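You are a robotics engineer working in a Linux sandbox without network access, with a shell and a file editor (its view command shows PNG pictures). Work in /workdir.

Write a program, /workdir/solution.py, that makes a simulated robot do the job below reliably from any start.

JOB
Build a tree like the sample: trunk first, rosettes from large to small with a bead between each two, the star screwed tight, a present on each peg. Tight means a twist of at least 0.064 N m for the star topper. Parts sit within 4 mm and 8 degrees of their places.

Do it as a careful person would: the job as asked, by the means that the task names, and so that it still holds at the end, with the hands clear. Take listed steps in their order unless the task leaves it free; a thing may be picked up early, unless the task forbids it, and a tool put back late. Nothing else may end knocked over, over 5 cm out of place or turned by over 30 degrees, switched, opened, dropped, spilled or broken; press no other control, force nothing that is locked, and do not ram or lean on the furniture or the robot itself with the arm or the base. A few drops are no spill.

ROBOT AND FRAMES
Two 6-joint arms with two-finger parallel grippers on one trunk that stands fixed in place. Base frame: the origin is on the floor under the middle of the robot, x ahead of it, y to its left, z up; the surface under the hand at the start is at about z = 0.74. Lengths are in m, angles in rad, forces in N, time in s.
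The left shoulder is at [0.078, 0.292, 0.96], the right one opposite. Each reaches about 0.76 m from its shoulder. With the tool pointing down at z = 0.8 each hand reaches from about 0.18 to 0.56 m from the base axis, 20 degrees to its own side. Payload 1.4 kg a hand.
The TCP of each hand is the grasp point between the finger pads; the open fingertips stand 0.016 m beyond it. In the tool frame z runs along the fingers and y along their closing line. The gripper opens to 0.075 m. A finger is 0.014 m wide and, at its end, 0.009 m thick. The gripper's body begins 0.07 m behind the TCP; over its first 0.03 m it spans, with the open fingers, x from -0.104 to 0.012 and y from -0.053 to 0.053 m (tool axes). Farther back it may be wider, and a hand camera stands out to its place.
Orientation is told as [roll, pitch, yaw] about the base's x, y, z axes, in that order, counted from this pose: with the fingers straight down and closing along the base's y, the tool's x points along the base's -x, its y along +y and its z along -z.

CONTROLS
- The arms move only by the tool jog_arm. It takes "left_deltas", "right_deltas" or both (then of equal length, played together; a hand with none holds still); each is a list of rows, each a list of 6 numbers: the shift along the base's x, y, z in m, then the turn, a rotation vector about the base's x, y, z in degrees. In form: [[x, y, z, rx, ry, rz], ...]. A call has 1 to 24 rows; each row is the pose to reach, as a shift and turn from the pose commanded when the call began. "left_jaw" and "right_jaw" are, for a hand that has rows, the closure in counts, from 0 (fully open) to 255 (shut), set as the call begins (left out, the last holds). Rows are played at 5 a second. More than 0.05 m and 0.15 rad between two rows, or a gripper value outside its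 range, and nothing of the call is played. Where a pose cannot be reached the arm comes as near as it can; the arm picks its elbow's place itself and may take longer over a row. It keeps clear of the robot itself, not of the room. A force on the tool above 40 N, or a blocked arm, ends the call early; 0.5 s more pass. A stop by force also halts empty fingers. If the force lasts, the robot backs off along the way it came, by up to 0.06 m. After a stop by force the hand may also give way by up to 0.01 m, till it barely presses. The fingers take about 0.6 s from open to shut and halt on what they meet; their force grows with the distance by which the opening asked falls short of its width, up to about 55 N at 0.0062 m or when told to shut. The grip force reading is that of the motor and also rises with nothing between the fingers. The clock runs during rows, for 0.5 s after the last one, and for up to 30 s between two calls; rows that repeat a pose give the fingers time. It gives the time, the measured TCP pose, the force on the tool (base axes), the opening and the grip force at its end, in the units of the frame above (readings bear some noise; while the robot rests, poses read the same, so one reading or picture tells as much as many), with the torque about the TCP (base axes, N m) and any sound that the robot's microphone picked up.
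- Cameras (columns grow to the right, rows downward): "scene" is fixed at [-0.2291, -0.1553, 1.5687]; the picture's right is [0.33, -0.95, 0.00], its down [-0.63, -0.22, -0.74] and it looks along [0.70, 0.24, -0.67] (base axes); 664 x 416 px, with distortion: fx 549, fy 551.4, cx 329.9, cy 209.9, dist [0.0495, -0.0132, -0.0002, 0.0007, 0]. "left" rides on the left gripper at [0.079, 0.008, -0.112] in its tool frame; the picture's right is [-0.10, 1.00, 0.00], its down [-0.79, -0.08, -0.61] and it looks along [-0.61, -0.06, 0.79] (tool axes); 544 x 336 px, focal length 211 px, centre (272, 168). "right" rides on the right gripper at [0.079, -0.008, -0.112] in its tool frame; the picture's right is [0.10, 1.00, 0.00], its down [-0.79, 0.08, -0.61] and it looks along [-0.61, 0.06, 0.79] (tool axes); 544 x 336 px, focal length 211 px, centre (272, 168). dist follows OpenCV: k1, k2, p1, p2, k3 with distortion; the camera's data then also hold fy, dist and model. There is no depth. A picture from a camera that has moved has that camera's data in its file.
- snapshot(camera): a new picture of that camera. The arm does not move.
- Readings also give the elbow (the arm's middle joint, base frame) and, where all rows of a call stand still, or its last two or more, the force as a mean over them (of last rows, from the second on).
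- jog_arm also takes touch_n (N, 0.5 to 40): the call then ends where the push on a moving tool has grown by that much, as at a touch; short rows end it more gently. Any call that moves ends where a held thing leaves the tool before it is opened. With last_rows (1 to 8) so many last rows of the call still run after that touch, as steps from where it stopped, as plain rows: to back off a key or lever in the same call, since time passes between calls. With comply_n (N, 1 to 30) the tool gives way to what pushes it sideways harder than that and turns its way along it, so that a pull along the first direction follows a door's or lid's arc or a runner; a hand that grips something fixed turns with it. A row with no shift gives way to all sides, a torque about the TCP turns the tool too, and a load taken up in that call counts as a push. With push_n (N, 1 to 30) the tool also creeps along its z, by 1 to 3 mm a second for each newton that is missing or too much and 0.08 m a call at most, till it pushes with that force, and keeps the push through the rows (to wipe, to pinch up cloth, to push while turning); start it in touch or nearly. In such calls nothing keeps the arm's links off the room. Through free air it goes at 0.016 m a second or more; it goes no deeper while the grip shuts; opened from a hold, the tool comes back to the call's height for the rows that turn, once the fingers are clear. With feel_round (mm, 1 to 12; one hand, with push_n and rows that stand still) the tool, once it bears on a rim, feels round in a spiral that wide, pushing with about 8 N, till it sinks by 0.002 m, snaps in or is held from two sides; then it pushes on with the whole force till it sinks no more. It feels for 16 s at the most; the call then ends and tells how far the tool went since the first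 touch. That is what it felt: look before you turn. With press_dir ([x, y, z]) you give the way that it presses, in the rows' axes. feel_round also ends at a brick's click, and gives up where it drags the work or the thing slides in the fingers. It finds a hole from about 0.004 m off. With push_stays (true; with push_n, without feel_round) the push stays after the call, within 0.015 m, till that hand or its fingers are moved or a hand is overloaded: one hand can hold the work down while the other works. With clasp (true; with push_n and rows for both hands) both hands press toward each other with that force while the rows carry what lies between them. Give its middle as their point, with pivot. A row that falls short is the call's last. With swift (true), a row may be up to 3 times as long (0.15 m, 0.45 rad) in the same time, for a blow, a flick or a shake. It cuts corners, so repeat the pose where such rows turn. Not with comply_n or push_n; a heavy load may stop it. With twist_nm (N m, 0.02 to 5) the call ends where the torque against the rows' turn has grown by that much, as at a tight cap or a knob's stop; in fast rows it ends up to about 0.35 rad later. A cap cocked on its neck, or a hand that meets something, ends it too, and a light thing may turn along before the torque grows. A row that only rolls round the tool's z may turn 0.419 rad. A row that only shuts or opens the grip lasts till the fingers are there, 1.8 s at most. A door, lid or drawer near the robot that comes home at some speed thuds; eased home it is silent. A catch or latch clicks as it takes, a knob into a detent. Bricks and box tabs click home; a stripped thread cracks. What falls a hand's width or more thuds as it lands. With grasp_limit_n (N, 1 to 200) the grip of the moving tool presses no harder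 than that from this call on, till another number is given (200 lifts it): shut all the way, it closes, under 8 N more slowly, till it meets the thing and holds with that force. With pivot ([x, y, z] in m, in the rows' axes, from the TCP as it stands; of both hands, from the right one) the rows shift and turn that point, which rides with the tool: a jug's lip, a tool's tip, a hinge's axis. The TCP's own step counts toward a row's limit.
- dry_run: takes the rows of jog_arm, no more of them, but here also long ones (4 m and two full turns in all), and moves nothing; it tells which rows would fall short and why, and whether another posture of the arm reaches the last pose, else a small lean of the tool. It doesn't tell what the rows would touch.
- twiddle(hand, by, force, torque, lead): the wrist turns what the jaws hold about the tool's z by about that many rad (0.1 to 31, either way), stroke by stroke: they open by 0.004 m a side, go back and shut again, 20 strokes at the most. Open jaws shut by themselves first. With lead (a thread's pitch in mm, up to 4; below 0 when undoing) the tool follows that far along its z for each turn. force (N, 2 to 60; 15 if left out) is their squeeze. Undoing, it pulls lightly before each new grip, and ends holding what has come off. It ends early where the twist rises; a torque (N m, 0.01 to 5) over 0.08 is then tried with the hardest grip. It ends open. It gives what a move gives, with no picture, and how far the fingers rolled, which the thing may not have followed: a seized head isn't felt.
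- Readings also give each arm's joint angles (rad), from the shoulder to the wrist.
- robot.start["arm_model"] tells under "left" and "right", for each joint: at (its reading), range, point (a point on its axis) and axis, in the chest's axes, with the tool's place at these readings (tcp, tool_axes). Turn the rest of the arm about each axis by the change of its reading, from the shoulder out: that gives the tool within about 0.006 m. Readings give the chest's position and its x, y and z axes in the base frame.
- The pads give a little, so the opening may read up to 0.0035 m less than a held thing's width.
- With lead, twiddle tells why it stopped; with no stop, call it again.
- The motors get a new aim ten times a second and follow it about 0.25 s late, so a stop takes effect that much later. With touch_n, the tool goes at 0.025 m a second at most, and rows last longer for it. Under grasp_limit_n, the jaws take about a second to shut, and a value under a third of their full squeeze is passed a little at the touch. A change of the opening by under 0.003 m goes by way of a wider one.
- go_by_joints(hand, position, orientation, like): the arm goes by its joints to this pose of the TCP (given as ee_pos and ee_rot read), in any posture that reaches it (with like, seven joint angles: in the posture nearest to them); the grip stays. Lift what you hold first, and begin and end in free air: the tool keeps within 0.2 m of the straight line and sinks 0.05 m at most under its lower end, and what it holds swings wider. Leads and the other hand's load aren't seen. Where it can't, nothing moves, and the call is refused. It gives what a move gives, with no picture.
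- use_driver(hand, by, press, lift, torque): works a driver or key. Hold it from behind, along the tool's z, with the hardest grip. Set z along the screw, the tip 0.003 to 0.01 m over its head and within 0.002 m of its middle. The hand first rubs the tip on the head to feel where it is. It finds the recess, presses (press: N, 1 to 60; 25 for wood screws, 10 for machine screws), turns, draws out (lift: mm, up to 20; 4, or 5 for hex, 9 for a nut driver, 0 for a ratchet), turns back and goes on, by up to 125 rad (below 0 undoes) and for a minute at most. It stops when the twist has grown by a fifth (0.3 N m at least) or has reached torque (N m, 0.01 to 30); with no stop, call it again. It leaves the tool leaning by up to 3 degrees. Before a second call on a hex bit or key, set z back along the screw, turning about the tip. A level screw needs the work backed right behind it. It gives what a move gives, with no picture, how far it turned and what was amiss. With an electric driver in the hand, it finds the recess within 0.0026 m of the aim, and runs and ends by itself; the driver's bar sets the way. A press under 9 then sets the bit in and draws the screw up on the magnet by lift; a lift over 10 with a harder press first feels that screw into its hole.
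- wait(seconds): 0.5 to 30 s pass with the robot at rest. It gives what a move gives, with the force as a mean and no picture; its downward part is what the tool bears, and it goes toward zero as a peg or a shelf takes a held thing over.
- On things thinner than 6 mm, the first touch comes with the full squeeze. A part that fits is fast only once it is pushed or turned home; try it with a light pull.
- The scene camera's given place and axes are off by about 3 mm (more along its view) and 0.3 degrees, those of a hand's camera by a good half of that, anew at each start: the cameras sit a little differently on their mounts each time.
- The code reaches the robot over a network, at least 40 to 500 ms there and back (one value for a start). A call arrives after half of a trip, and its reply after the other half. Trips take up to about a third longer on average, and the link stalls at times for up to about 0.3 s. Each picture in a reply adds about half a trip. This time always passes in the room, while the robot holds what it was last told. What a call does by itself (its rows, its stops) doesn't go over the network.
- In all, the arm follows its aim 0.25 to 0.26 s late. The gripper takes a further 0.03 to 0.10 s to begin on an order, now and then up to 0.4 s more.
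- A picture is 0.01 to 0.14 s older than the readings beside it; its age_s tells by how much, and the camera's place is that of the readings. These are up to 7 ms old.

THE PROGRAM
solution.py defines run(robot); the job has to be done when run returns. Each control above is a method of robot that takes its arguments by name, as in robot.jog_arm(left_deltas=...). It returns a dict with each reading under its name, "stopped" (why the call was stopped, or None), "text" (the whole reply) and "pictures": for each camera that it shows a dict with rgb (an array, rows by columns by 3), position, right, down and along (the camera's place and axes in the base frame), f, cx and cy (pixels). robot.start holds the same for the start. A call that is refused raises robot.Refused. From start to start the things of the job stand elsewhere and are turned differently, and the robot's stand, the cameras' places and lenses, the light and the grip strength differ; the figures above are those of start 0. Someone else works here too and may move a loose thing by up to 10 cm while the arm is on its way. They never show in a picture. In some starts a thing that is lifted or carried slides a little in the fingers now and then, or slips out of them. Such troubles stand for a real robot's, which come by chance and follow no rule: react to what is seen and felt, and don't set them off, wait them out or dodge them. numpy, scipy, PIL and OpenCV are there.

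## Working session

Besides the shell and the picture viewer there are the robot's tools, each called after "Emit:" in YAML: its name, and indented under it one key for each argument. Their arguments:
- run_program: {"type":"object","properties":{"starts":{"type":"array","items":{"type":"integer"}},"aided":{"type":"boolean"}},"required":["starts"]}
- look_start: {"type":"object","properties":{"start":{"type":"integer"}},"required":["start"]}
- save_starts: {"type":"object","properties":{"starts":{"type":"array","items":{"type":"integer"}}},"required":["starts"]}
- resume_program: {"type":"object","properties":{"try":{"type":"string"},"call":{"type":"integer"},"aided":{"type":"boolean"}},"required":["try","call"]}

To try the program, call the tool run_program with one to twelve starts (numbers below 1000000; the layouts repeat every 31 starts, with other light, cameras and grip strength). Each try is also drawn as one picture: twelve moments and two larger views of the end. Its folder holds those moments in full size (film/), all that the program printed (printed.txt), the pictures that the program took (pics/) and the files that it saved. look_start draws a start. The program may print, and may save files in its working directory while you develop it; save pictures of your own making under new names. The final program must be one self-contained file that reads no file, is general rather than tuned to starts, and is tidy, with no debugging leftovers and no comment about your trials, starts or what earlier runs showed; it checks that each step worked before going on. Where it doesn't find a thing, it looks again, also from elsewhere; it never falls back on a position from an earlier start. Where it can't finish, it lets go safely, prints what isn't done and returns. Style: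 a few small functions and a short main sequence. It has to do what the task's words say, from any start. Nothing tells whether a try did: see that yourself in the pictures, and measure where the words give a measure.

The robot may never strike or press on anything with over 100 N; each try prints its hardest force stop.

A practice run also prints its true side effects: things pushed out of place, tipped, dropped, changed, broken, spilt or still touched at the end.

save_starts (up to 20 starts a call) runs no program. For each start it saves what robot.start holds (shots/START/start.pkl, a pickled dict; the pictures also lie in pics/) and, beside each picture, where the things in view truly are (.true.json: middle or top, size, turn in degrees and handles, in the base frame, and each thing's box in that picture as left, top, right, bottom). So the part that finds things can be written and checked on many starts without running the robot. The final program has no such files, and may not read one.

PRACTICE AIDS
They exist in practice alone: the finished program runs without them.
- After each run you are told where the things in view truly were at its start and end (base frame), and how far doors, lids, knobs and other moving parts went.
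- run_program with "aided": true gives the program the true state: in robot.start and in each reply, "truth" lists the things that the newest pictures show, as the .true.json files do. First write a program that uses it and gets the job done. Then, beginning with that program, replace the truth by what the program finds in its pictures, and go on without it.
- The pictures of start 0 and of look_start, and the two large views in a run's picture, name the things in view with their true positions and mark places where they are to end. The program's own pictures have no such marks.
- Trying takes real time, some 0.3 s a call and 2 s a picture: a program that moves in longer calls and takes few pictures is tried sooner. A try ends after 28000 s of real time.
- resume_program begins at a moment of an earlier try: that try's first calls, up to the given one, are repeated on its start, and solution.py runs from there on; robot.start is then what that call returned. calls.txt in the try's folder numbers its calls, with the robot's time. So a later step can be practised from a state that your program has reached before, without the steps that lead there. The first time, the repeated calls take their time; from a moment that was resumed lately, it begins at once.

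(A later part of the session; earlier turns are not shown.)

View /workdir/dev/a.png

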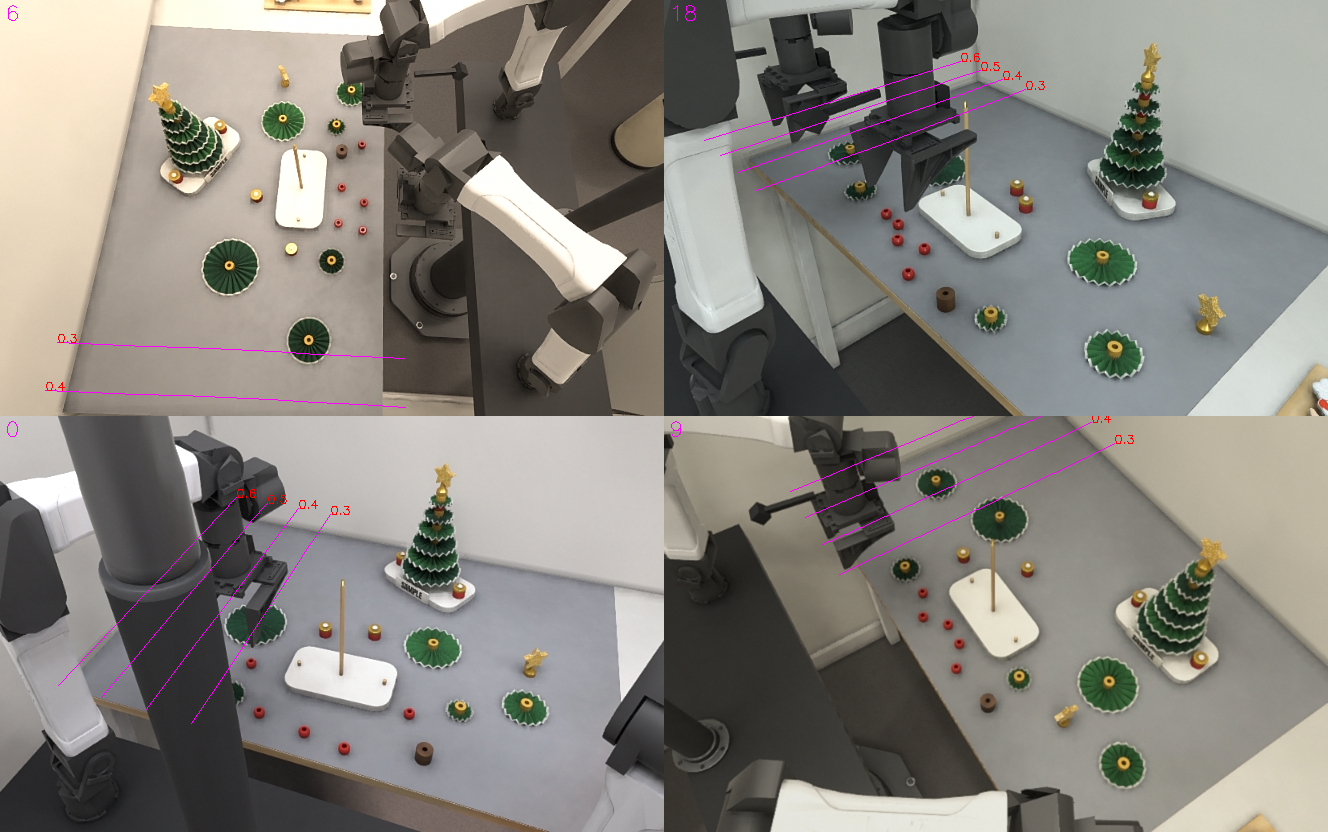

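```bash
cd /workdir; wc -l src/*.py; cat src/p1_geom.py
```

```text
  281 src/p1_geom.py
  234 src/p2_pic.py
  221 src/p3_map.py
  163 src/p4_rig.py
  529 src/p5_job.py
 1428 total
"""Builds the paper tree: trunk, rosettes and beads on the rod, the star on top, presents on the pegs."""
import functools
import itertools
from dataclasses import dataclass

import cv2
import numpy as np
from scipy.optimize import least_squares
from scipy.spatial.transform import Rotation

# The work, in metres. Heights of the stand count from the floor, those of parts from their foot.
TABLE, DECK, SHOULDER_OF_ROD, ROD_TOP = 0.740, 0.760, 0.9825, 0.9955
PEG_OFFSET, PEG_HEIGHT, STAR_MIDDLE = 0.088, 0.010, 0.043
ROSETTE_RADII, PAPER_RIM, PAPER_TOP = (0.070, 0.061, 0.052, 0.043, 0.034, 0.026), 0.006, 0.010
RADII = {"trunk": 0.015, "bead": 0.011, "rosette": 0.0105, "present": 0.014, "star": 0.025}
HEIGHTS = {"trunk": 0.028, "bead": 0.016, "rosette": 0.019, "present": 0.030, "star": 0.069}
GRIP_HEIGHTS = {"trunk": 0.009, "bead": 0.003, "rosette": 0.012, "present": 0.014, "star": 0.035}
PATCH_HEIGHTS = {"trunk": 0.014, "bead": 0.008, "rosette": 0.014, "present": 0.021, "star": 0.035}
PATCH_AREAS = {"trunk": 10e-4, "bead": 3.7e-4, "rosette": 3.8e-4, "present": 4.5e-4, "star": 13e-4}
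TREE = [("trunk", RADII["trunk"]),
        *[part for radius in ROSETTE_RADII for part in (("rosette", radius), ("bead", RADII["bead"]))][:-1],
        ("star", RADII["star"])]

# The robot. Points on the hand are given in the tool's axes.
SIDES = ("left", "right")
OTHER = {"left": "right", "right": "left"}
OUTWARD = {"left": 1, "right": -1}
UP = np.array([0.0, 0.0, 1.0])
TOOL_DOWN = np.diag([-1.0, 1.0, -1.0])
UPPER_ARM, FOREARM, FOREARM_BEND, WRIST_DROP = 0.264, 0.2522, 0.2402, 0.0740
WRIST, WRIST_RANGE = np.array([-0.044, 0.0, -0.166]), np.array([1.536, 1.536, 2.059])
PAD_CORNER = np.array([0.0042, 0.0, 0.016])
CAMERA = np.array([0.079, 0.0, -0.112])
FULL_OPENING, GRIP_FORCE, GRIP_DEPTH, HOVER = 0.075, 15, 0.002, 0.013


def unit(v):
    return v / np.linalg.norm(v, axis=-1, keepdims=True)


def cross(a, b):
    return np.array([a[1] * b[2] - a[2] * b[1], a[2] * b[0] - a[0] * b[2], a[0] * b[1] - a[1] * b[0]])


def turn(vector):
    return cv2.Rodrigues(np.asarray(vector, float))[0]


def turn_vector(matrix):
    return Rotation.from_matrix(matrix).as_rotvec()


def heading(degrees):
    return np.array([np.cos(np.radians(degrees)), np.sin(np.radians(degrees)), 0.0])


def bearing(v):
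    return np.degrees(np.arctan2(v[1], v[0]))


def wrap(angle, period=360.0):
    return (angle + period / 2) % period - period / 2


def at_height(point, z):
    return np.array([point[0], point[1], z])


@dataclass
class Pose:
    p: np.ndarray
    R: np.ndarray

    @staticmethod
    def aimed(point, yaw, tilt, local=np.zeros(3)):
        """Fingers heading `yaw` and raised by `tilt` from straight down, with tool point `local` at `point`."""
        R = turn(UP * np.radians(yaw)) @ turn([0, -np.radians(tilt), 0]) @ TOOL_DOWN
        return Pose(point - R @ local, R)

    @staticmethod
    def upright(foot, yaw=0.0):
        return Pose(np.array(foot, float), turn(UP * np.radians(yaw)))

    @property
    def yaw(self):
        return bearing(self.R[:, 1]) - 90

    @property
    def tilt(self):
        return np.degrees(np.arctan2(-self.R[2, 0], -self.R[2, 2]))

    def world(self, local):
        return local @ self.R.T + self.p

    def local(self, world):
        return (world - self.p) @ self.R

    def shifted(self, shift):
        return Pose(self.p + shift, self.R)

    def turned(self, vector, pivot):
        R = turn(vector)
        return Pose(pivot + R @ (self.p - pivot), R @ self.R)

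    def carrying(self, other):
        return Pose(self.world(other.p), self.R @ other.R)

    def seen_from(self, other):
        return Pose(other.local(self.p), other.R.T @ self.R)

    def toward(self, goal, share):
        return Pose(self.p + (goal.p - self.p) * share, turn(turn_vector(goal.R @ self.R.T) * share) @ self.R)

    def steps_to(self, goal, shift, angle):
        w = turn_vector(goal.R @ self.R.T)
        n = int(max(1, np.ceil(np.linalg.norm(goal.p - self.p) / shift), np.ceil(np.linalg.norm(w) / angle)))
        return [Pose(self.p + (goal.p - self.p) * k / n, turn(w * k / n) @ self.R) for k in range(1, n + 1)]


def arm_base(side):
    return np.array([0.06, 0.3 * OUTWARD[side], 0.96])


def radial(side, point):
    """The heading from an arm's first joint to a point."""
    return bearing(point - arm_base(side))


def posture(side, pose, offsets=np.zeros(3)):
    """Points and axes of the six joints for a tool pose, and the room (m) left to the nearest limit.

    `offsets` is how far the wrist's joints truly stand from their readings."""
    base, wrist, along = arm_base(side), pose.world(WRIST), pose.R[:, 2]
    out = unit(at_height(wrist - base, 0))
    across = cross(UP, out)
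    ahead = unit(cross(along, across))
    shoulder, bend = base + 0.02 * out, wrist + WRIST_DROP * cross(ahead, across)
    span = bend - shoulder
    length = np.linalg.norm(span)
    opening = np.arccos(np.clip((UPPER_ARM ** 2 + length ** 2 - FOREARM ** 2) / (2 * UPPER_ARM * length), -1, 1))
    rise = np.arctan2(span[2], span @ out) + opening
    elbow = shoulder + UPPER_ARM * (np.cos(rise) * out + np.sin(rise) * UP)
    slope = np.arctan2((bend - elbow)[2], (bend - elbow) @ out) - FOREARM_BEND
    pitch = slope - np.arctan2(ahead[2], ahead @ out) + np.pi / 2
    roll = np.arctan2(pose.R[:, 1] @ ahead, -pose.R[:, 0] @ ahead)
    angles = min(*(WRIST_RANGE - np.abs([pitch, np.arcsin(along @ across), roll] - offsets)), 3.0 - rise)
    room = min(UPPER_ARM + FOREARM - length, length - 0.10, 0.15 * angles, (wrist - base) @ out - 0.08)
    points = np.array([base, shoulder, elbow, bend, wrist, wrist])
    return points, np.array([UP, across, across, across, ahead, along]), room


def paced(side, start, goal, depth=4):
    """Splits a step where it bends or straightens a nearly straight elbow, which the readings follow only slowly."""
    slack = [UPPER_ARM + FOREARM - np.linalg.norm(np.subtract(*posture(side, end)[0][[1, 3]])) for end in (start, goal)]
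    if depth == 0 or np.ptp(slack) < 15 * max(min(slack), 0.005) ** 2:
        return [goal]
    middle = start.toward(goal, 0.5)
    return paced(side, start, middle, depth - 1) + paced(side, middle, goal, depth - 1)


def hand_spheres(opening):
    """Spheres (x, y, z, radius) in the tool's axes: first twelve for the fingers, then body and camera."""
    finger = [(-.001, .002, .011, .005), (-.004, .005, -.004, .009), (-.008, .012, -.030, .016),
              (-.002, .020, -.056, .017), (-.035, .012, -.055, .018), (-.070, .012, -.072, .016)]
    fingers = [(x, s * (y + opening / 2), z, r) for x, y, z, r in finger for s in (-1, 1)]
    body = [(x, y, -.084, .017) for x in (-.092, -.069, -.046, -.023, -.001) for y in (-.041, -.014, .014, .041)]
    motor = [(-.044, 0, z, .034) for z in (-.12, -.15, -.18)]
    camera = [(.084, 0, -.119, .021), (.050, 0, -.130, .012), (.020, 0, -.140, .012)]
    return np.array(fingers + body + motor + camera)


def arm_spheres(joints, axes, pose, opening):
    local = hand_spheres(opening)
    links = np.vstack([np.linspace(joints[2], joints[3], 7), joints[4] + 0.055 * axes[4]])
    return np.vstack([np.c_[pose.world(local[:, :3]), local[:, 3]], np.c_[links, np.full(len(links), 0.04)]])


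def gaps_to_columns(spheres, columns):
    """For each sphere, the gap to the nearest upright cylinder (x, y, radius, top)."""
    sideways = np.linalg.norm(spheres[:, None, :2] - columns[:, :2], axis=2) - columns[:, 2]
    above = spheres[:, 2:3] - columns[:, 3]
    return np.hypot(np.maximum(sideways, 0), np.maximum(above, 0)).min(1) - spheres[:, 3]


class Calibration:
    """How a hand and a camera truly lie: six joint offsets, a shift of the arm, and the camera's seat."""
    SPREAD = np.r_[np.radians([.5, .6, .6, 2.2, 2.2, 2.2]), [.004] * 3, .0015, .0015, .003, np.radians([.25] * 3)]

    def __init__(self, name):
        self.name, self.values, self.shift = name, np.zeros(15), np.zeros(3)

    def set(self, values, pictures):
        self.values, self.shift = values, np.zeros(3)
        if self.name in SIDES:
            rest = Pose.aimed(arm_base(self.name) + [0.24, 0, 0], 0, 0)
            self.shift = values[6:9] + rest.p - self.true(rest).p
        for picture in pictures:
            if picture.name == self.name:
                self.correct(picture)

    def true(self, read):
        points, axes, _ = posture(self.name, read)
        for point, axis, offset in zip(points[::-1], axes[::-1], self.values[5::-1]):
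            read = read.turned(axis * offset, point)
        return read.shifted(self.shift)

    def reading(self, true):
        read = true
        for _ in range(3):
            read = read.carrying(true.seen_from(self.true(read)))
        return read

    def posture(self, true):
        points, axes, room = posture(self.name, true.shifted(-self.shift), self.values[3:6])
        return points + self.shift, axes, room

    def room(self, true):
        return self.posture(true)[2]

    def spheres(self, true, opening):
        return arm_spheres(*self.posture(true)[:2], true, opening)

    def correct(self, picture):
        picture.pose = picture.read.carrying(Pose(self.values[9:12], turn(self.values[12:])))
        if self.name in SIDES:
            picture.tool = self.true(picture.read_tool)
            picture.pose = picture.tool.carrying(picture.pose.seen_from(picture.read_tool))
        return picture


@dataclass
class Space:
    """What one arm has to keep clear of, and what its hand is like meanwhile."""
    arm: Calibration
    columns: np.ndarray
    opening: float
    load: np.ndarray = None
    other_arm: np.ndarray = None

    def gap(self, pose):
        """The least gap round the arm at a pose; far below zero where it can't get there."""
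        joints, axes, room = self.arm.posture(pose)
        if room < 0.004:
            return room - 0.1
        spheres = arm_spheres(joints, axes, pose, self.opening)
        least = (spheres[12:, 2] - spheres[12:, 3]).min() - TABLE
        if self.load is not None:
            spheres = np.vstack([spheres, np.c_[pose.world(self.load[:, :3]), self.load[:, 3]]])
        if self.other_arm is not None:
            apart = np.linalg.norm(spheres[:, None, :3] - self.other_arm[:, :3], axis=2)
            least = min(least, (apart - spheres[:, 3:] - self.other_arm[:, 3]).min() - 0.03)
        return min(least, gaps_to_columns(spheres, self.columns).min())

    def route(self, start, goal):
        """The shortest way by at most two via poses that widens its margin as it leaves its ends."""
        base, sign = arm_base(self.arm.name), OUTWARD[self.arm.name]
        vias = [end.shifted(UP * up - heading(end.yaw) * back) for end in (start, goal)
                for up, back in ((.05, 0), (.12, 0), (.02, .06), (.07, .06), (.03, .12), (.14, .10))]
        vias += [Pose.aimed(at_height(base + radius * heading(sign * yaw), z), sign * yaw, np.clip(goal.tilt, 25, 50))
                 for yaw in range(-60, 31, 15) for radius in (.31, .38, .46) for z in (.88, .97, 1.07)]
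        nodes = [start, goal, *vias]
        ends = [(end.p, max(self.gap(end), 0)) for end in (start, goal)]
        lengths = np.array([[np.linalg.norm(a.p - b.p) + 0.15 * np.linalg.norm(a.R - b.R) for b in nodes] for a in nodes])

        @functools.cache
        def slack(a, b):
            least = 1.0
            for pose in nodes[a].steps_to(nodes[b], 0.02, 0.1)[:-1 if b == 1 else None]:
                wanted = min(0.035, *(gap + 0.2 * np.linalg.norm(pose.p - p) for p, gap in ends))
                least = min(least, (self.gap(pose) + 0.002) / (wanted + 0.002))
                if least < 0.3:
                    break
            return least

        inner = [k for k in range(2, len(nodes)) if self.gap(nodes[k]) > 0.01]
        ways = [(0, *via, 1) for count in range(3) for via in itertools.permutations(inner, count)]
        ways.sort(key=lambda way: lengths[way[:-1], way[1:]].sum() + 0.05 * len(way))
        for enough, way in itertools.product((0.85, 0.55, 0.3), ways):
            if all(slack(*leg) >= enough for leg in (way[:2], way[-2:], way[1:3]) if len(leg) == 2):
                return [nodes[k] for k in way[1:]]
        return None
```

```bash
cd /workdir; cat src/p2_pic.py src/p3_map.py
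```

```text
# Hue range (degrees) and least saturation of each material, in log ratios of red, green and blue.
COLOURS = {"red": (-15, 22, 0.40), "brown": (22, 50, 0.17), "wood": (48, 76, 0.17),
           "gold": (62, 92, 0.40), "brass": (52, 92, 0.22), "green": (112, 178, 0.22)}


class Picture:
    """One camera picture with white-balanced colour classes and the camera's pose."""

    def __init__(self, name, data, tool=None, opening=0.0):
        self.name, self.tool, self.read_tool, self.opening = name, tool, tool, opening
        rgb = data["rgb"].astype(np.float32)
        axes = np.column_stack([data["right"], data["down"], data["along"]])
        self.read = self.pose = Pose(np.array(data["position"]), Rotation.from_matrix(axes).as_matrix())
        self.f = np.array([data["f"], data.get("fy", data["f"])])
        self.centre = np.array([data["cx"], data["cy"]]) - 0.5
        self.dist = np.array(data.get("dist", np.zeros(5)), float)
        logs = np.log(rgb + 6)
        ratios = logs[..., :2] - logs[..., 1:]
        plain = (rgb.min(2) > 70) & (rgb.max(2) < 250)
        ratios -= np.median(ratios[plain], axis=0)
        self.saturation = np.hypot(ratios[..., 0], ratios[..., 1])
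        self.hue = np.degrees(np.arctan2(ratios[..., 1], ratios[..., 0]))
        self.light = rgb.mean(2) / np.median(rgb[plain])
        self.linear = (rgb / 255) ** 2.2
        self.shares = {"dark": np.clip((0.55 - self.light) * 5 + 0.5, 0, 1) * (self.saturation < 0.2)}

    def colour(self, *names):
        """How much each pixel looks like one of these materials, from 0 to 1."""
        for name in set(names) - set(self.shares):
            low, high, least = COLOURS[name]
            self.shares[name] = (np.clip(np.minimum(self.hue - low, high - self.hue) / 8 + 0.5, 0, 1)
                                 * np.clip((self.saturation / least - 1) * 1.5 + 0.5, 0, 1) * (self.light > 0.05))
        return np.minimum(sum(self.shares[name] for name in names), 1).astype(np.float32)

    def project(self, points, pose=None):
        local = (pose or self.pose).local(points)
        flat = local[..., :2] / np.maximum(local[..., 2:], 1e-3)
        r2 = (flat ** 2).sum(-1, keepdims=True)
        return flat * (1 + self.dist[0] * r2 + self.dist[1] * r2 ** 2) * self.f + self.centre

    def rays(self, pixels):
        flat = (np.asarray(pixels, float) - self.centre) / self.f
        r2 = (flat ** 2).sum(-1, keepdims=True)
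        flat = flat / (1 + self.dist[0] * r2 + self.dist[1] * r2 ** 2)
        return unit(np.concatenate([flat, np.ones_like(r2)], axis=-1)) @ self.pose.R.T

    def on_plane(self, pixels, z):
        rays = self.rays(pixels)
        return self.pose.p + rays * (z - self.pose.p[2]) / np.minimum(rays[..., 2:], -1e-3)

    def scale(self, point):
        """Pixels per metre at a point."""
        return self.f[0] / max(self.pose.local(point)[2], 1e-3)

    def shows(self, points, margin=3):
        pixels = self.project(points)
        return ((pixels > margin) & (pixels < np.array(self.light.shape[::-1]) - 1 - margin)).all(-1)


def sample(image, pixels):
    pixels = np.asarray(pixels, np.float32)
    flat = pixels.reshape(-1, pixels.shape[-2], 2)
    values = cv2.remap(image.astype(np.float32), flat[..., 0], flat[..., 1], cv2.INTER_LINEAR)
    return values.reshape(pixels.shape[:-1] + image.shape[2:])


@dataclass
class Shape:
    """A union of convex pieces with its colours; `shown` is the range of heights where its outline can be trusted."""
    colours: tuple
    pieces: list
    shown: tuple = (-1.0, 1.0)


def lathe(*profile):
    angles = np.linspace(0, 2 * np.pi, 40, endpoint=False)
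    return np.array([(r * np.cos(a), r * np.sin(a), z) for r, z in profile for a in angles])


def star_arm(degrees):
    corners = [(0, 0), (0.0143, degrees - 36), (0.026, degrees), (0.0143, degrees + 36)]
    return np.array([(r * np.sin(np.radians(a)), y, STAR_MIDDLE + r * np.cos(np.radians(a)))
                     for r, a in corners for y in (-0.005, 0.005)])


def fingertip(sign):
    corners = [(.0042, 0, 0), (.0042, .002, 0), (-.0058, 0, 0), (-.0058, .002, 0),
               (.0057, 0, -.02), (.0057, .006, -.02), (-.0258, 0, -.02), (-.0258, .006, -.02)]
    return Shape(("dark",), [np.array(corners) * [1, sign, 1]], (-0.014, 1))


SHAPES = {
    "trunk": Shape(("brown",), [lathe((.0148, 0), (.0148, .028))]),
    "bead": Shape(("red",), [lathe((.0078, 0), (.0096, .002), (.0107, .005), (.0108, .008),
                                   (.0107, .011), (.0096, .014), (.0078, .016))]),
    "rosette": Shape(("gold",), [lathe((.0103, .009), (.0103, .019))], (.011, 1)),
    "present": Shape(("red", "brown", "gold"), [lathe((.014, 0), (.014, .024))]),
    "star": Shape(("brass",), [lathe((.0118, 0), (.0118, .0083), (.0056, .0168)), lathe((.0056, .01), (.0056, .03)),
                               *map(star_arm, range(0, 360, 72))]),
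    "star's foot": Shape(("brass",), [lathe((.0118, 0), (.0118, .0083), (.0056, .0168))], (-1, .015)),
    "peg": Shape(("wood",), [lathe((.004, -PEG_HEIGHT), (.004, 0))]),
}


def bare_rod(bare_from):
    """The rod down from its tip, as far as no part covers it."""
    shoulder, end = SHOULDER_OF_ROD - ROD_TOP, max(bare_from - ROD_TOP, -0.11)
    wood = [lathe((.004, end), (.004, shoulder))] if end < shoulder - 0.005 else []
    return Shape(("wood", "brass"), wood + [lathe((.0028, shoulder), (.0028, 0))], (end + 0.004, 1))


def outline(picture, shape, pose, spacing=1.5):
    """Points on the silhouette in the shape's own axes, and their outward normals in the picture."""
    rims = []
    for piece in shape.pieces:
        hull = cv2.convexHull(picture.project(pose.world(piece)).astype(np.float32), returnPoints=False)[:, 0]
        rim = piece[np.r_[hull, hull[0]]]
        rims.append((rim, picture.project(pose.world(rim)).astype(np.float32)))
    points, normals = [], []
    for rim, pixels in rims:
        edges = np.diff(pixels, axis=0)
        run = np.r_[0, np.cumsum(np.linalg.norm(edges, axis=1))]
        marks = np.arange(spacing / 2, run[-1], max(spacing, run[-1] / 400))
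        here = np.column_stack([np.interp(marks, run, column) for column in rim.T])
        keep = (here[:, 2] > shape.shown[0]) & (here[:, 2] < shape.shown[1]) & picture.shows(pose.world(here))
        for other in (other for _, other in rims if other is not pixels):
            keep &= np.array([cv2.pointPolygonTest(other, pixel, True) < -0.3
                              for pixel in picture.project(pose.world(here)).tolist()], bool)
        points.append(here[keep])
        normals.append(unit(edges[np.searchsorted(run, marks[keep]) - 1, ::-1] * [1, -1]))
    return np.vstack(points), np.vstack(normals)


def find_edges(picture, member, pixels, normals, reach):
    """Along each normal: how far off the material's edge lies, to a fraction of a pixel, and how clear it is."""
    steps = np.arange(-reach - 2, reach + 2.01, 0.5)
    values = sample(member, pixels[:, None] + steps[:, None] * normals[:, None])
    windows = np.lib.stride_tricks.sliding_window_view(values, 9, axis=1)
    contrast = windows[..., :4].mean(2) - windows[..., 5:].mean(2)
    best = np.argmax(contrast - 0.02 * np.abs(steps[4:-4]), axis=1)
    offset, clear = steps[4:-4][best], contrast[np.arange(len(best)), best]
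    for _ in range(2):
        line = pixels[:, None] + (offset[:, None] + np.linspace(-2, 2, 17))[..., None] * normals[:, None]
        colours = sample(picture.linear, line)
        jump = colours[:, 0] - colours[:, -1]
        inside = ((colours - colours[:, -1:]) * jump[:, None]).sum(2) / ((jump ** 2).sum(1, keepdims=True) + 1e-6)
        offset = offset + np.clip(4 * np.clip(inside, 0, 1).mean(1) - 2, -1, 1)
    strength = np.linalg.norm(colours[:, 0] ** 0.45 - colours[:, -1] ** 0.45, axis=1)
    return offset, np.clip(clear, 0, 1) * np.clip(strength / 0.12, 0, 1), line[:, -1]


@dataclass
class Fit:
    pose: Pose
    support: float


def fit_shape(picture, shape, pose, rise=0.02, depth=0.0, lean=0.0, reach=3.0, behind=None):
    """Fits the outline by shifting it across the view; `rise`, `depth` and `lean` are the spreads it is allowed.

    Its support is the share of the outline borne out, leaving aside what the colour `behind` covers."""
    member = picture.colour(*shape.colours)
    view = unit(pose.p - picture.pose.p)
    side = unit(cross(view, pose.R[:, 2]))
    moves = np.array([side, cross(side, view), view])
    spread = np.array([0.02, rise, depth + 1e-7, lean + 1e-7])

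    def moved(state):
        return Pose(pose.p + state[:3] @ moves, turn(view * state[3]) @ pose.R)

    state, support = np.zeros(4), 0.0
    for search in (reach, 2.0, 1.5):
        points, normals = outline(picture, shape, moved(state))
        if len(points) < 6:
            return Fit(pose, 0.0)
        pixels = picture.project(moved(state).world(points))
        miss, clear, beyond = find_edges(picture, member, pixels, normals, search)
        shown = sample(picture.colour(behind), beyond) < 0.4 if behind else np.ones(len(points))
        slopes = np.column_stack([((picture.project(moved(state + nudge).world(points)) - pixels) * normals).sum(1)
                                  for nudge in np.eye(4) * 1e-4]) / 1e-4
        step = np.zeros(4)
        for width in (search, 1.0, 0.5, 0.5):
            weights = shown * clear ** 2 / (1 + ((miss - slopes @ step) / width) ** 2) ** 2 / 0.4 ** 2
            step = np.linalg.solve(slopes.T * weights @ slopes + np.diag(spread ** -2.0),
                                   slopes.T @ (weights * miss) - state / spread ** 2)
        state = state + step
        borne_out = (clear > 0.35) & (np.abs(miss - slopes @ step) < 0.9)
        support = np.sum(borne_out * shown) / max(shown.sum(), 0.3 * len(points))
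    return Fit(moved(state), support)


def search_shape(picture, shape, pose, radius, rise=None, behind=None):
    """The place across the view, within a radius, where the picture holds most of a blob of this shape."""
    pieces = [picture.project(pose.world(piece)) for piece in shape.pieces]
    reach = int(radius * picture.scale(pose.p)) + 1
    low = np.floor(np.vstack(pieces).min(0)).astype(int) - 4
    size = np.ceil(np.vstack(pieces).max(0)).astype(int) + 4 - low
    if size.max() > 600 or reach > 300:
        return Fit(pose, 0.0)
    body = np.zeros(size[::-1], np.uint8)
    for pixels in pieces:
        cv2.fillConvexPoly(body, cv2.convexHull(np.round((pixels - low) * 8).astype(np.int32)), 1, shift=3)

    def match(image, pattern):
        window = cv2.warpAffine(image, np.float32(np.c_[np.eye(2), reach - low]), tuple(size + 2 * reach))
        return cv2.matchTemplate(window, pattern.astype(np.float32), cv2.TM_CCORR).ravel() / body.sum()

    scores = match(picture.colour(*shape.colours), 1.6 * body - 0.6 * cv2.dilate(body, np.ones((7, 7), np.uint8)))
    if behind:
        scores += match(picture.colour(behind), 0.5 * body)
    shifts = np.stack(np.meshgrid(*[np.arange(-reach, reach + 1)] * 2), axis=-1).reshape(-1, 2)
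    up = unit(picture.project(pose.p + UP * 0.001) - picture.project(pose.p))
    far = ((shifts @ [up[1], -up[0]]) ** 2 + (shifts @ up * radius / (rise or radius)) ** 2) / reach ** 2
    best = np.argmax(scores - 0.1 * far)
    ray = picture.rays(picture.project(pose.p) + shifts[best])
    return Fit(Pose(picture.pose.p + ray * np.linalg.norm(pose.p - picture.pose.p), pose.R), scores[best])


def locate(picture, shape, pose, radius, rise=None, behind=None, **freedom):
    start = search_shape(picture, shape, pose, radius, rise, behind).pose
    return fit_shape(picture, shape, start, rise or radius, behind=behind, **freedom)


def triangulate(pictures, points, level):
    """The point where the cameras' rays through these points meet, at about the given height."""
    rows, values = [UP / 0.003], [level / 0.003]
    for picture, point in zip(pictures, points):
        view = unit(point - picture.pose.p)
        side = unit(cross(view, UP))
        rows += [side / 0.0008, cross(side, view) / 0.0005]
        values += [row @ point for row in rows[-2:]]
    return np.linalg.lstsq(np.array(rows), np.array(values), rcond=None)[0]


@dataclass(eq=False)
class Thing:
    kind: str
    pose: Pose
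    radius: float

    @property
    def height(self):
        return HEIGHTS[self.kind]

    @property
    def middle(self):
        return self.pose.world(UP * self.height / 2)

    def matches(self, kind, radius=None):
        return self.kind == kind and (radius is None or abs(self.radius - radius) < 0.0045)


@dataclass(eq=False)
class Sighting:
    """Where a picture shows the middle of a part's coloured patch."""
    picture: Picture
    kind: str
    pixel: np.ndarray

    @property
    def foot(self):
        return at_height(self.picture.on_plane(self.pixel, TABLE + PATCH_HEIGHTS[self.kind]), TABLE)


def blobs(picture, colour):
    """Middle, pixel count and surrounding pixels of each patch of a colour."""
    mask = cv2.morphologyEx((picture.colour(colour) > 0.5).astype(np.uint8), cv2.MORPH_CLOSE, np.ones((2, 2)),
                            anchor=(0, 0))
    count, labels, stats, middles = cv2.connectedComponentsWithStats(mask)
    for label in np.flatnonzero(stats[:, 4] >= 10)[1:]:
        patch = (labels == label).astype(np.uint8)
        yield middles[label], stats[label, 4], cv2.dilate(patch, np.ones((7, 7))) > patch


def spot_parts(picture):
    """Patches of colour that may be loose parts, told apart by their size and what lies round them."""
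    found = []
    for colour in ("brown", "red", "gold", "brass"):
        for pixel, area, rim in blobs(picture, colour):
            red, green, gold = (picture.colour(name)[rim].mean() for name in ("red", "green", "gold"))
            kind = {"brown": "trunk" if gold + red < 0.15 else None, "red": "bead" if gold < 0.06 else None,
                    "gold": "present" if red > 0.1 else "rosette" if green > 0.35 else None,
                    "brass": "star" if red < 0.1 and green < 0.5 else None}[colour]
            if kind:
                sighting = Sighting(picture, kind, pixel)
                size = area / picture.scale(sighting.foot) ** 2 / PATCH_AREAS[kind]
                if 0.4 < size < 2.5 and np.all(np.abs(sighting.foot[:2] - [0.52, 0]) < [0.38, 0.7]):
                    found.append(sighting)
    return found


def group_sightings(sightings, gate):
    """Sightings of one kind that meet on the table, one for each picture, the best attested first."""
    groups, feet = [], {sighting: sighting.foot for sighting in sightings}

    def company(leader):
        near = {s: np.linalg.norm(foot - feet[leader]) for s, foot in feet.items() if s.kind == leader.kind}
        return list({s.picture: s for s in sorted(near, key=near.get, reverse=True) if near[s] < gate}.values())

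    while feet:
        groups.append(max(map(company, feet), key=len))
        for sighting in groups[-1]:
            del feet[sighting]
    return groups


def middle_of(group):
    weights = [(s.picture.scale(s.foot) * s.picture.rays(s.pixel)[2]) ** 2 for s in group]
    return np.average([s.foot for s in group], axis=0, weights=weights)


def sharpened(sightings):
    """The sightings whose outline bears them out, set to a fraction of a pixel."""
    kept = []
    for s in sightings:
        fit = fit_shape(s.picture, SHAPES[s.kind], Pose.upright(s.foot))
        if s.kind == "star":
            kept.append(s)
        elif fit.support > 0.55:
            kept.append(Sighting(s.picture, s.kind, s.picture.project(fit.pose.world(UP * PATCH_HEIGHTS[s.kind]))))
    return kept


def guess_wrist_offsets(calibration, sightings, settled):
    """Tries wrist offsets on a grid for the best agreement of one hand's sightings with each other and the rest."""
    own = [s for s in sightings if s.picture.name == calibration.name]
    others = [s for s in sightings if s.picture.name in settled]
    pairs = np.array([[a.kind == b.kind and a.picture is not b.picture for b in own + others] for a in own])
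    fixed = [s.foot for s in others]

    def agreement(degrees):
        calibration.set(np.r_[0, 0, 0, np.radians(degrees), np.zeros(9)], {s.picture for s in own})
        feet = np.array([s.foot for s in own] + fixed)
        gaps = ((feet[:len(own), None] - feet) ** 2).sum(2)
        return (np.exp(-gaps / (2 * 0.012 ** 2)) * pairs).sum() - 0.05 * np.square(degrees).sum()

    if own:
        agreement(max(itertools.product(np.arange(-6.8, 6.9, 1.7), repeat=3), key=agreement))


def spot_fingertips(picture):
    """Each fingertip's place in the tool's axes, and the pixel where it shows."""
    for sign in (-1, 1):
        tip = np.array([0, sign * picture.opening / 2, PAD_CORNER[2]])
        fit = fit_shape(picture, fingertip(sign), Pose(picture.tool.world(tip), picture.tool.R), reach=7.0)
        if fit.support > 0.75:
            yield picture, tip, picture.project(fit.pose.p)


def adjust(calibrations, pictures, groups, tips, noise):
    """Fits the calibrations and the parts' places to all sightings at once."""
    groups = [group for group in groups if len(group) > 1 and group[0].kind != "star"]
    heights = [TABLE + PATCH_HEIGHTS[group[0].kind] for group in groups]
    seen = {picture: [(k, s.pixel) for k, group in enumerate(groups) for s in group if s.picture is picture]
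            for picture in pictures}
    spread = np.tile(Calibration.SPREAD, len(calibrations))

    def misses(x):
        for calibration, values in zip(calibrations.values(), (x[:len(spread)] * spread).reshape(-1, 15)):
            if (calibration.values != values).any():
                calibration.set(values, pictures)
        points = np.column_stack([x[len(spread):].reshape(-1, 2) / 1000, heights])
        pixels = [picture.project(points[k]) - pixel for picture in pictures for k, pixel in seen[picture]]
        pixels += [picture.project(picture.tool.world(tip)) - pixel for picture, tip, pixel in tips]
        errors = np.ravel(pixels) / noise
        return np.r_[x[:len(spread)], np.sign(errors) * np.sqrt(4 * np.log1p(errors ** 2 / 4))]

    start = np.r_[np.concatenate([c.values for c in calibrations.values()]) / spread,
                  np.ravel([middle_of(group)[:2] * 1000 for group in groups])]
    misses(least_squares(misses, start, max_nfev=12, ftol=1e-3).x)


def rosette_radius(pictures, foot):
    """The size whose paper best covers the green round a hub."""
    radii, reaches = np.arange(0.014, 0.085, 0.001), []
    for picture, angle in itertools.product(pictures, range(0, 360, 15)):
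        spoke = foot + UP * 0.005 + np.outer(radii, heading(angle))
        if abs(heading(angle) @ unit(foot - picture.pose.p)) < 0.6 and picture.shows(spoke[[0, 10]]).all():
            green = sample(picture.colour("green"), picture.project(spoke))
            end = np.argmax(np.cumsum(green - 0.5) - 0.3 * np.cumsum(np.cumsum(green < 0.2) > 8))
            if green[:end + 1].mean() > 0.6 and picture.shows(spoke[min(end + 4, len(radii) - 1)]):
                reaches.append(radii[end] + PAPER_RIM)
    return np.median(reaches or [0.0])


def star_pose(pictures, foot, radius=0.012):
    """The star's place and the direction of its plate, from its silhouettes."""
    pictures = [picture for picture in pictures if picture.shows(foot + UP * STAR_MIDDLE, 10)]

    def fits(yaw, method):
        return [method(picture, SHAPES["star"], Pose.upright(foot, yaw), radius) for picture in pictures]

    def best(yaws, method):
        return max(yaws, key=lambda yaw: sum(
            fit.support * picture.scale(foot) for fit, picture in zip(fits(yaw, method), pictures)))

    yaw = best(best(range(0, 180, 10), search_shape) + np.arange(-20, 21, 4), locate)
    group = [Sighting(picture, "star", picture.project(fit.pose.world(UP * PATCH_HEIGHTS["star"])))
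             for fit, picture in zip(fits(yaw, search_shape), pictures) if fit.support > 0.55]
    return Pose.upright(middle_of(group), yaw) if group else None


def find_parts(pictures, sightings):
    """The loose parts that at least two pictures agree on."""
    things = []
    for group in group_sightings(sightings, 0.018):
        kind, foot = group[0].kind, middle_of(group)
        if len(group) < 2 or any(np.linalg.norm(foot - thing.pose.p) < 0.02 for thing in things):
            continue
        pose = star_pose(pictures, foot) if kind == "star" else Pose.upright(foot)
        radius = rosette_radius(pictures, foot) if kind == "rosette" else RADII[kind]
        if pose and radius:
            things.append(Thing(kind, pose, radius))
    return things


def evidence(pictures, colour, points):
    return sum(sample(picture.colour(colour), picture.project(points)).mean(-1) for picture in pictures)


def find_upright(pictures, colour, low, high, step, heights):
    """Where, between two corners, an upright line shows most of a colour; and how much."""
    grid = np.stack(np.meshgrid(*(np.arange(a, b, step) for a, b in zip(low, high)), 0), axis=-1).reshape(-1, 3)
    scores = np.concatenate([evidence(pictures, colour, part[:, None] + np.outer(np.linspace(*heights, 12), UP))
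                             for part in np.array_split(grid, len(grid) // 20000 + 1)])
    top = (scores >= 0.9 * scores.max()) & (np.linalg.norm(grid - grid[scores.argmax()], axis=1) < 8 * step)
    return grid[top].mean(0), scores.max()


def find_stand(pictures, bare_from):
    """The stand's pose at the rod's tip, from the rod above `bare_from` and the two pegs."""
    near, _ = find_upright(pictures, "wood", (0.3, -0.3), (0.75, 0.3), 0.003, (bare_from, SHOULDER_OF_ROD))
    rod, score = find_upright(pictures, "wood", near[:2] - 0.006, near[:2] + 0.006, 0.0005, (bare_from, SHOULDER_OF_ROD))
    yaws = np.arange(0, 180, 0.5)
    marks = evidence(pictures, "wood", np.array([
        [at_height(rod + sign * PEG_OFFSET * heading(yaw), DECK + share * PEG_HEIGHT)
         for sign in (-1, 1) for share in (0.3, 0.7)] for yaw in yaws]))
    return Pose.upright(at_height(rod, ROD_TOP), yaws[marks.argmax()]) if score > 1.2 and marks.max() > 0.7 else None


def stand_from_pegs(pictures, stand):
    """The stand's pose from its two pegs, which are sought near where they were."""
    feet = [stand.world(np.array([sign * PEG_OFFSET, 0, 0]))[:2] for sign in (-1, 1)]
    (first, score), (second, other) = (
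        find_upright(pictures, "wood", foot - 0.03, foot + 0.03, 0.001, (DECK + 0.002, DECK + 0.009)) for foot in feet)
    if min(score, other) < 0.8 or abs(np.linalg.norm(second - first) - 2 * PEG_OFFSET) > 0.008:
        return None
    return Pose.upright(at_height((first + second) / 2, ROD_TOP), bearing(second - first))


def find_sample(pictures, stand):
    """The foot of the sample tree, which stands behind the work."""
    return find_upright(pictures, "green", stand.p[:2] + [0.22, -0.4], stand.p[:2] + [0.55, 0.4], 0.006, (0.8, 0.92))[0]
```

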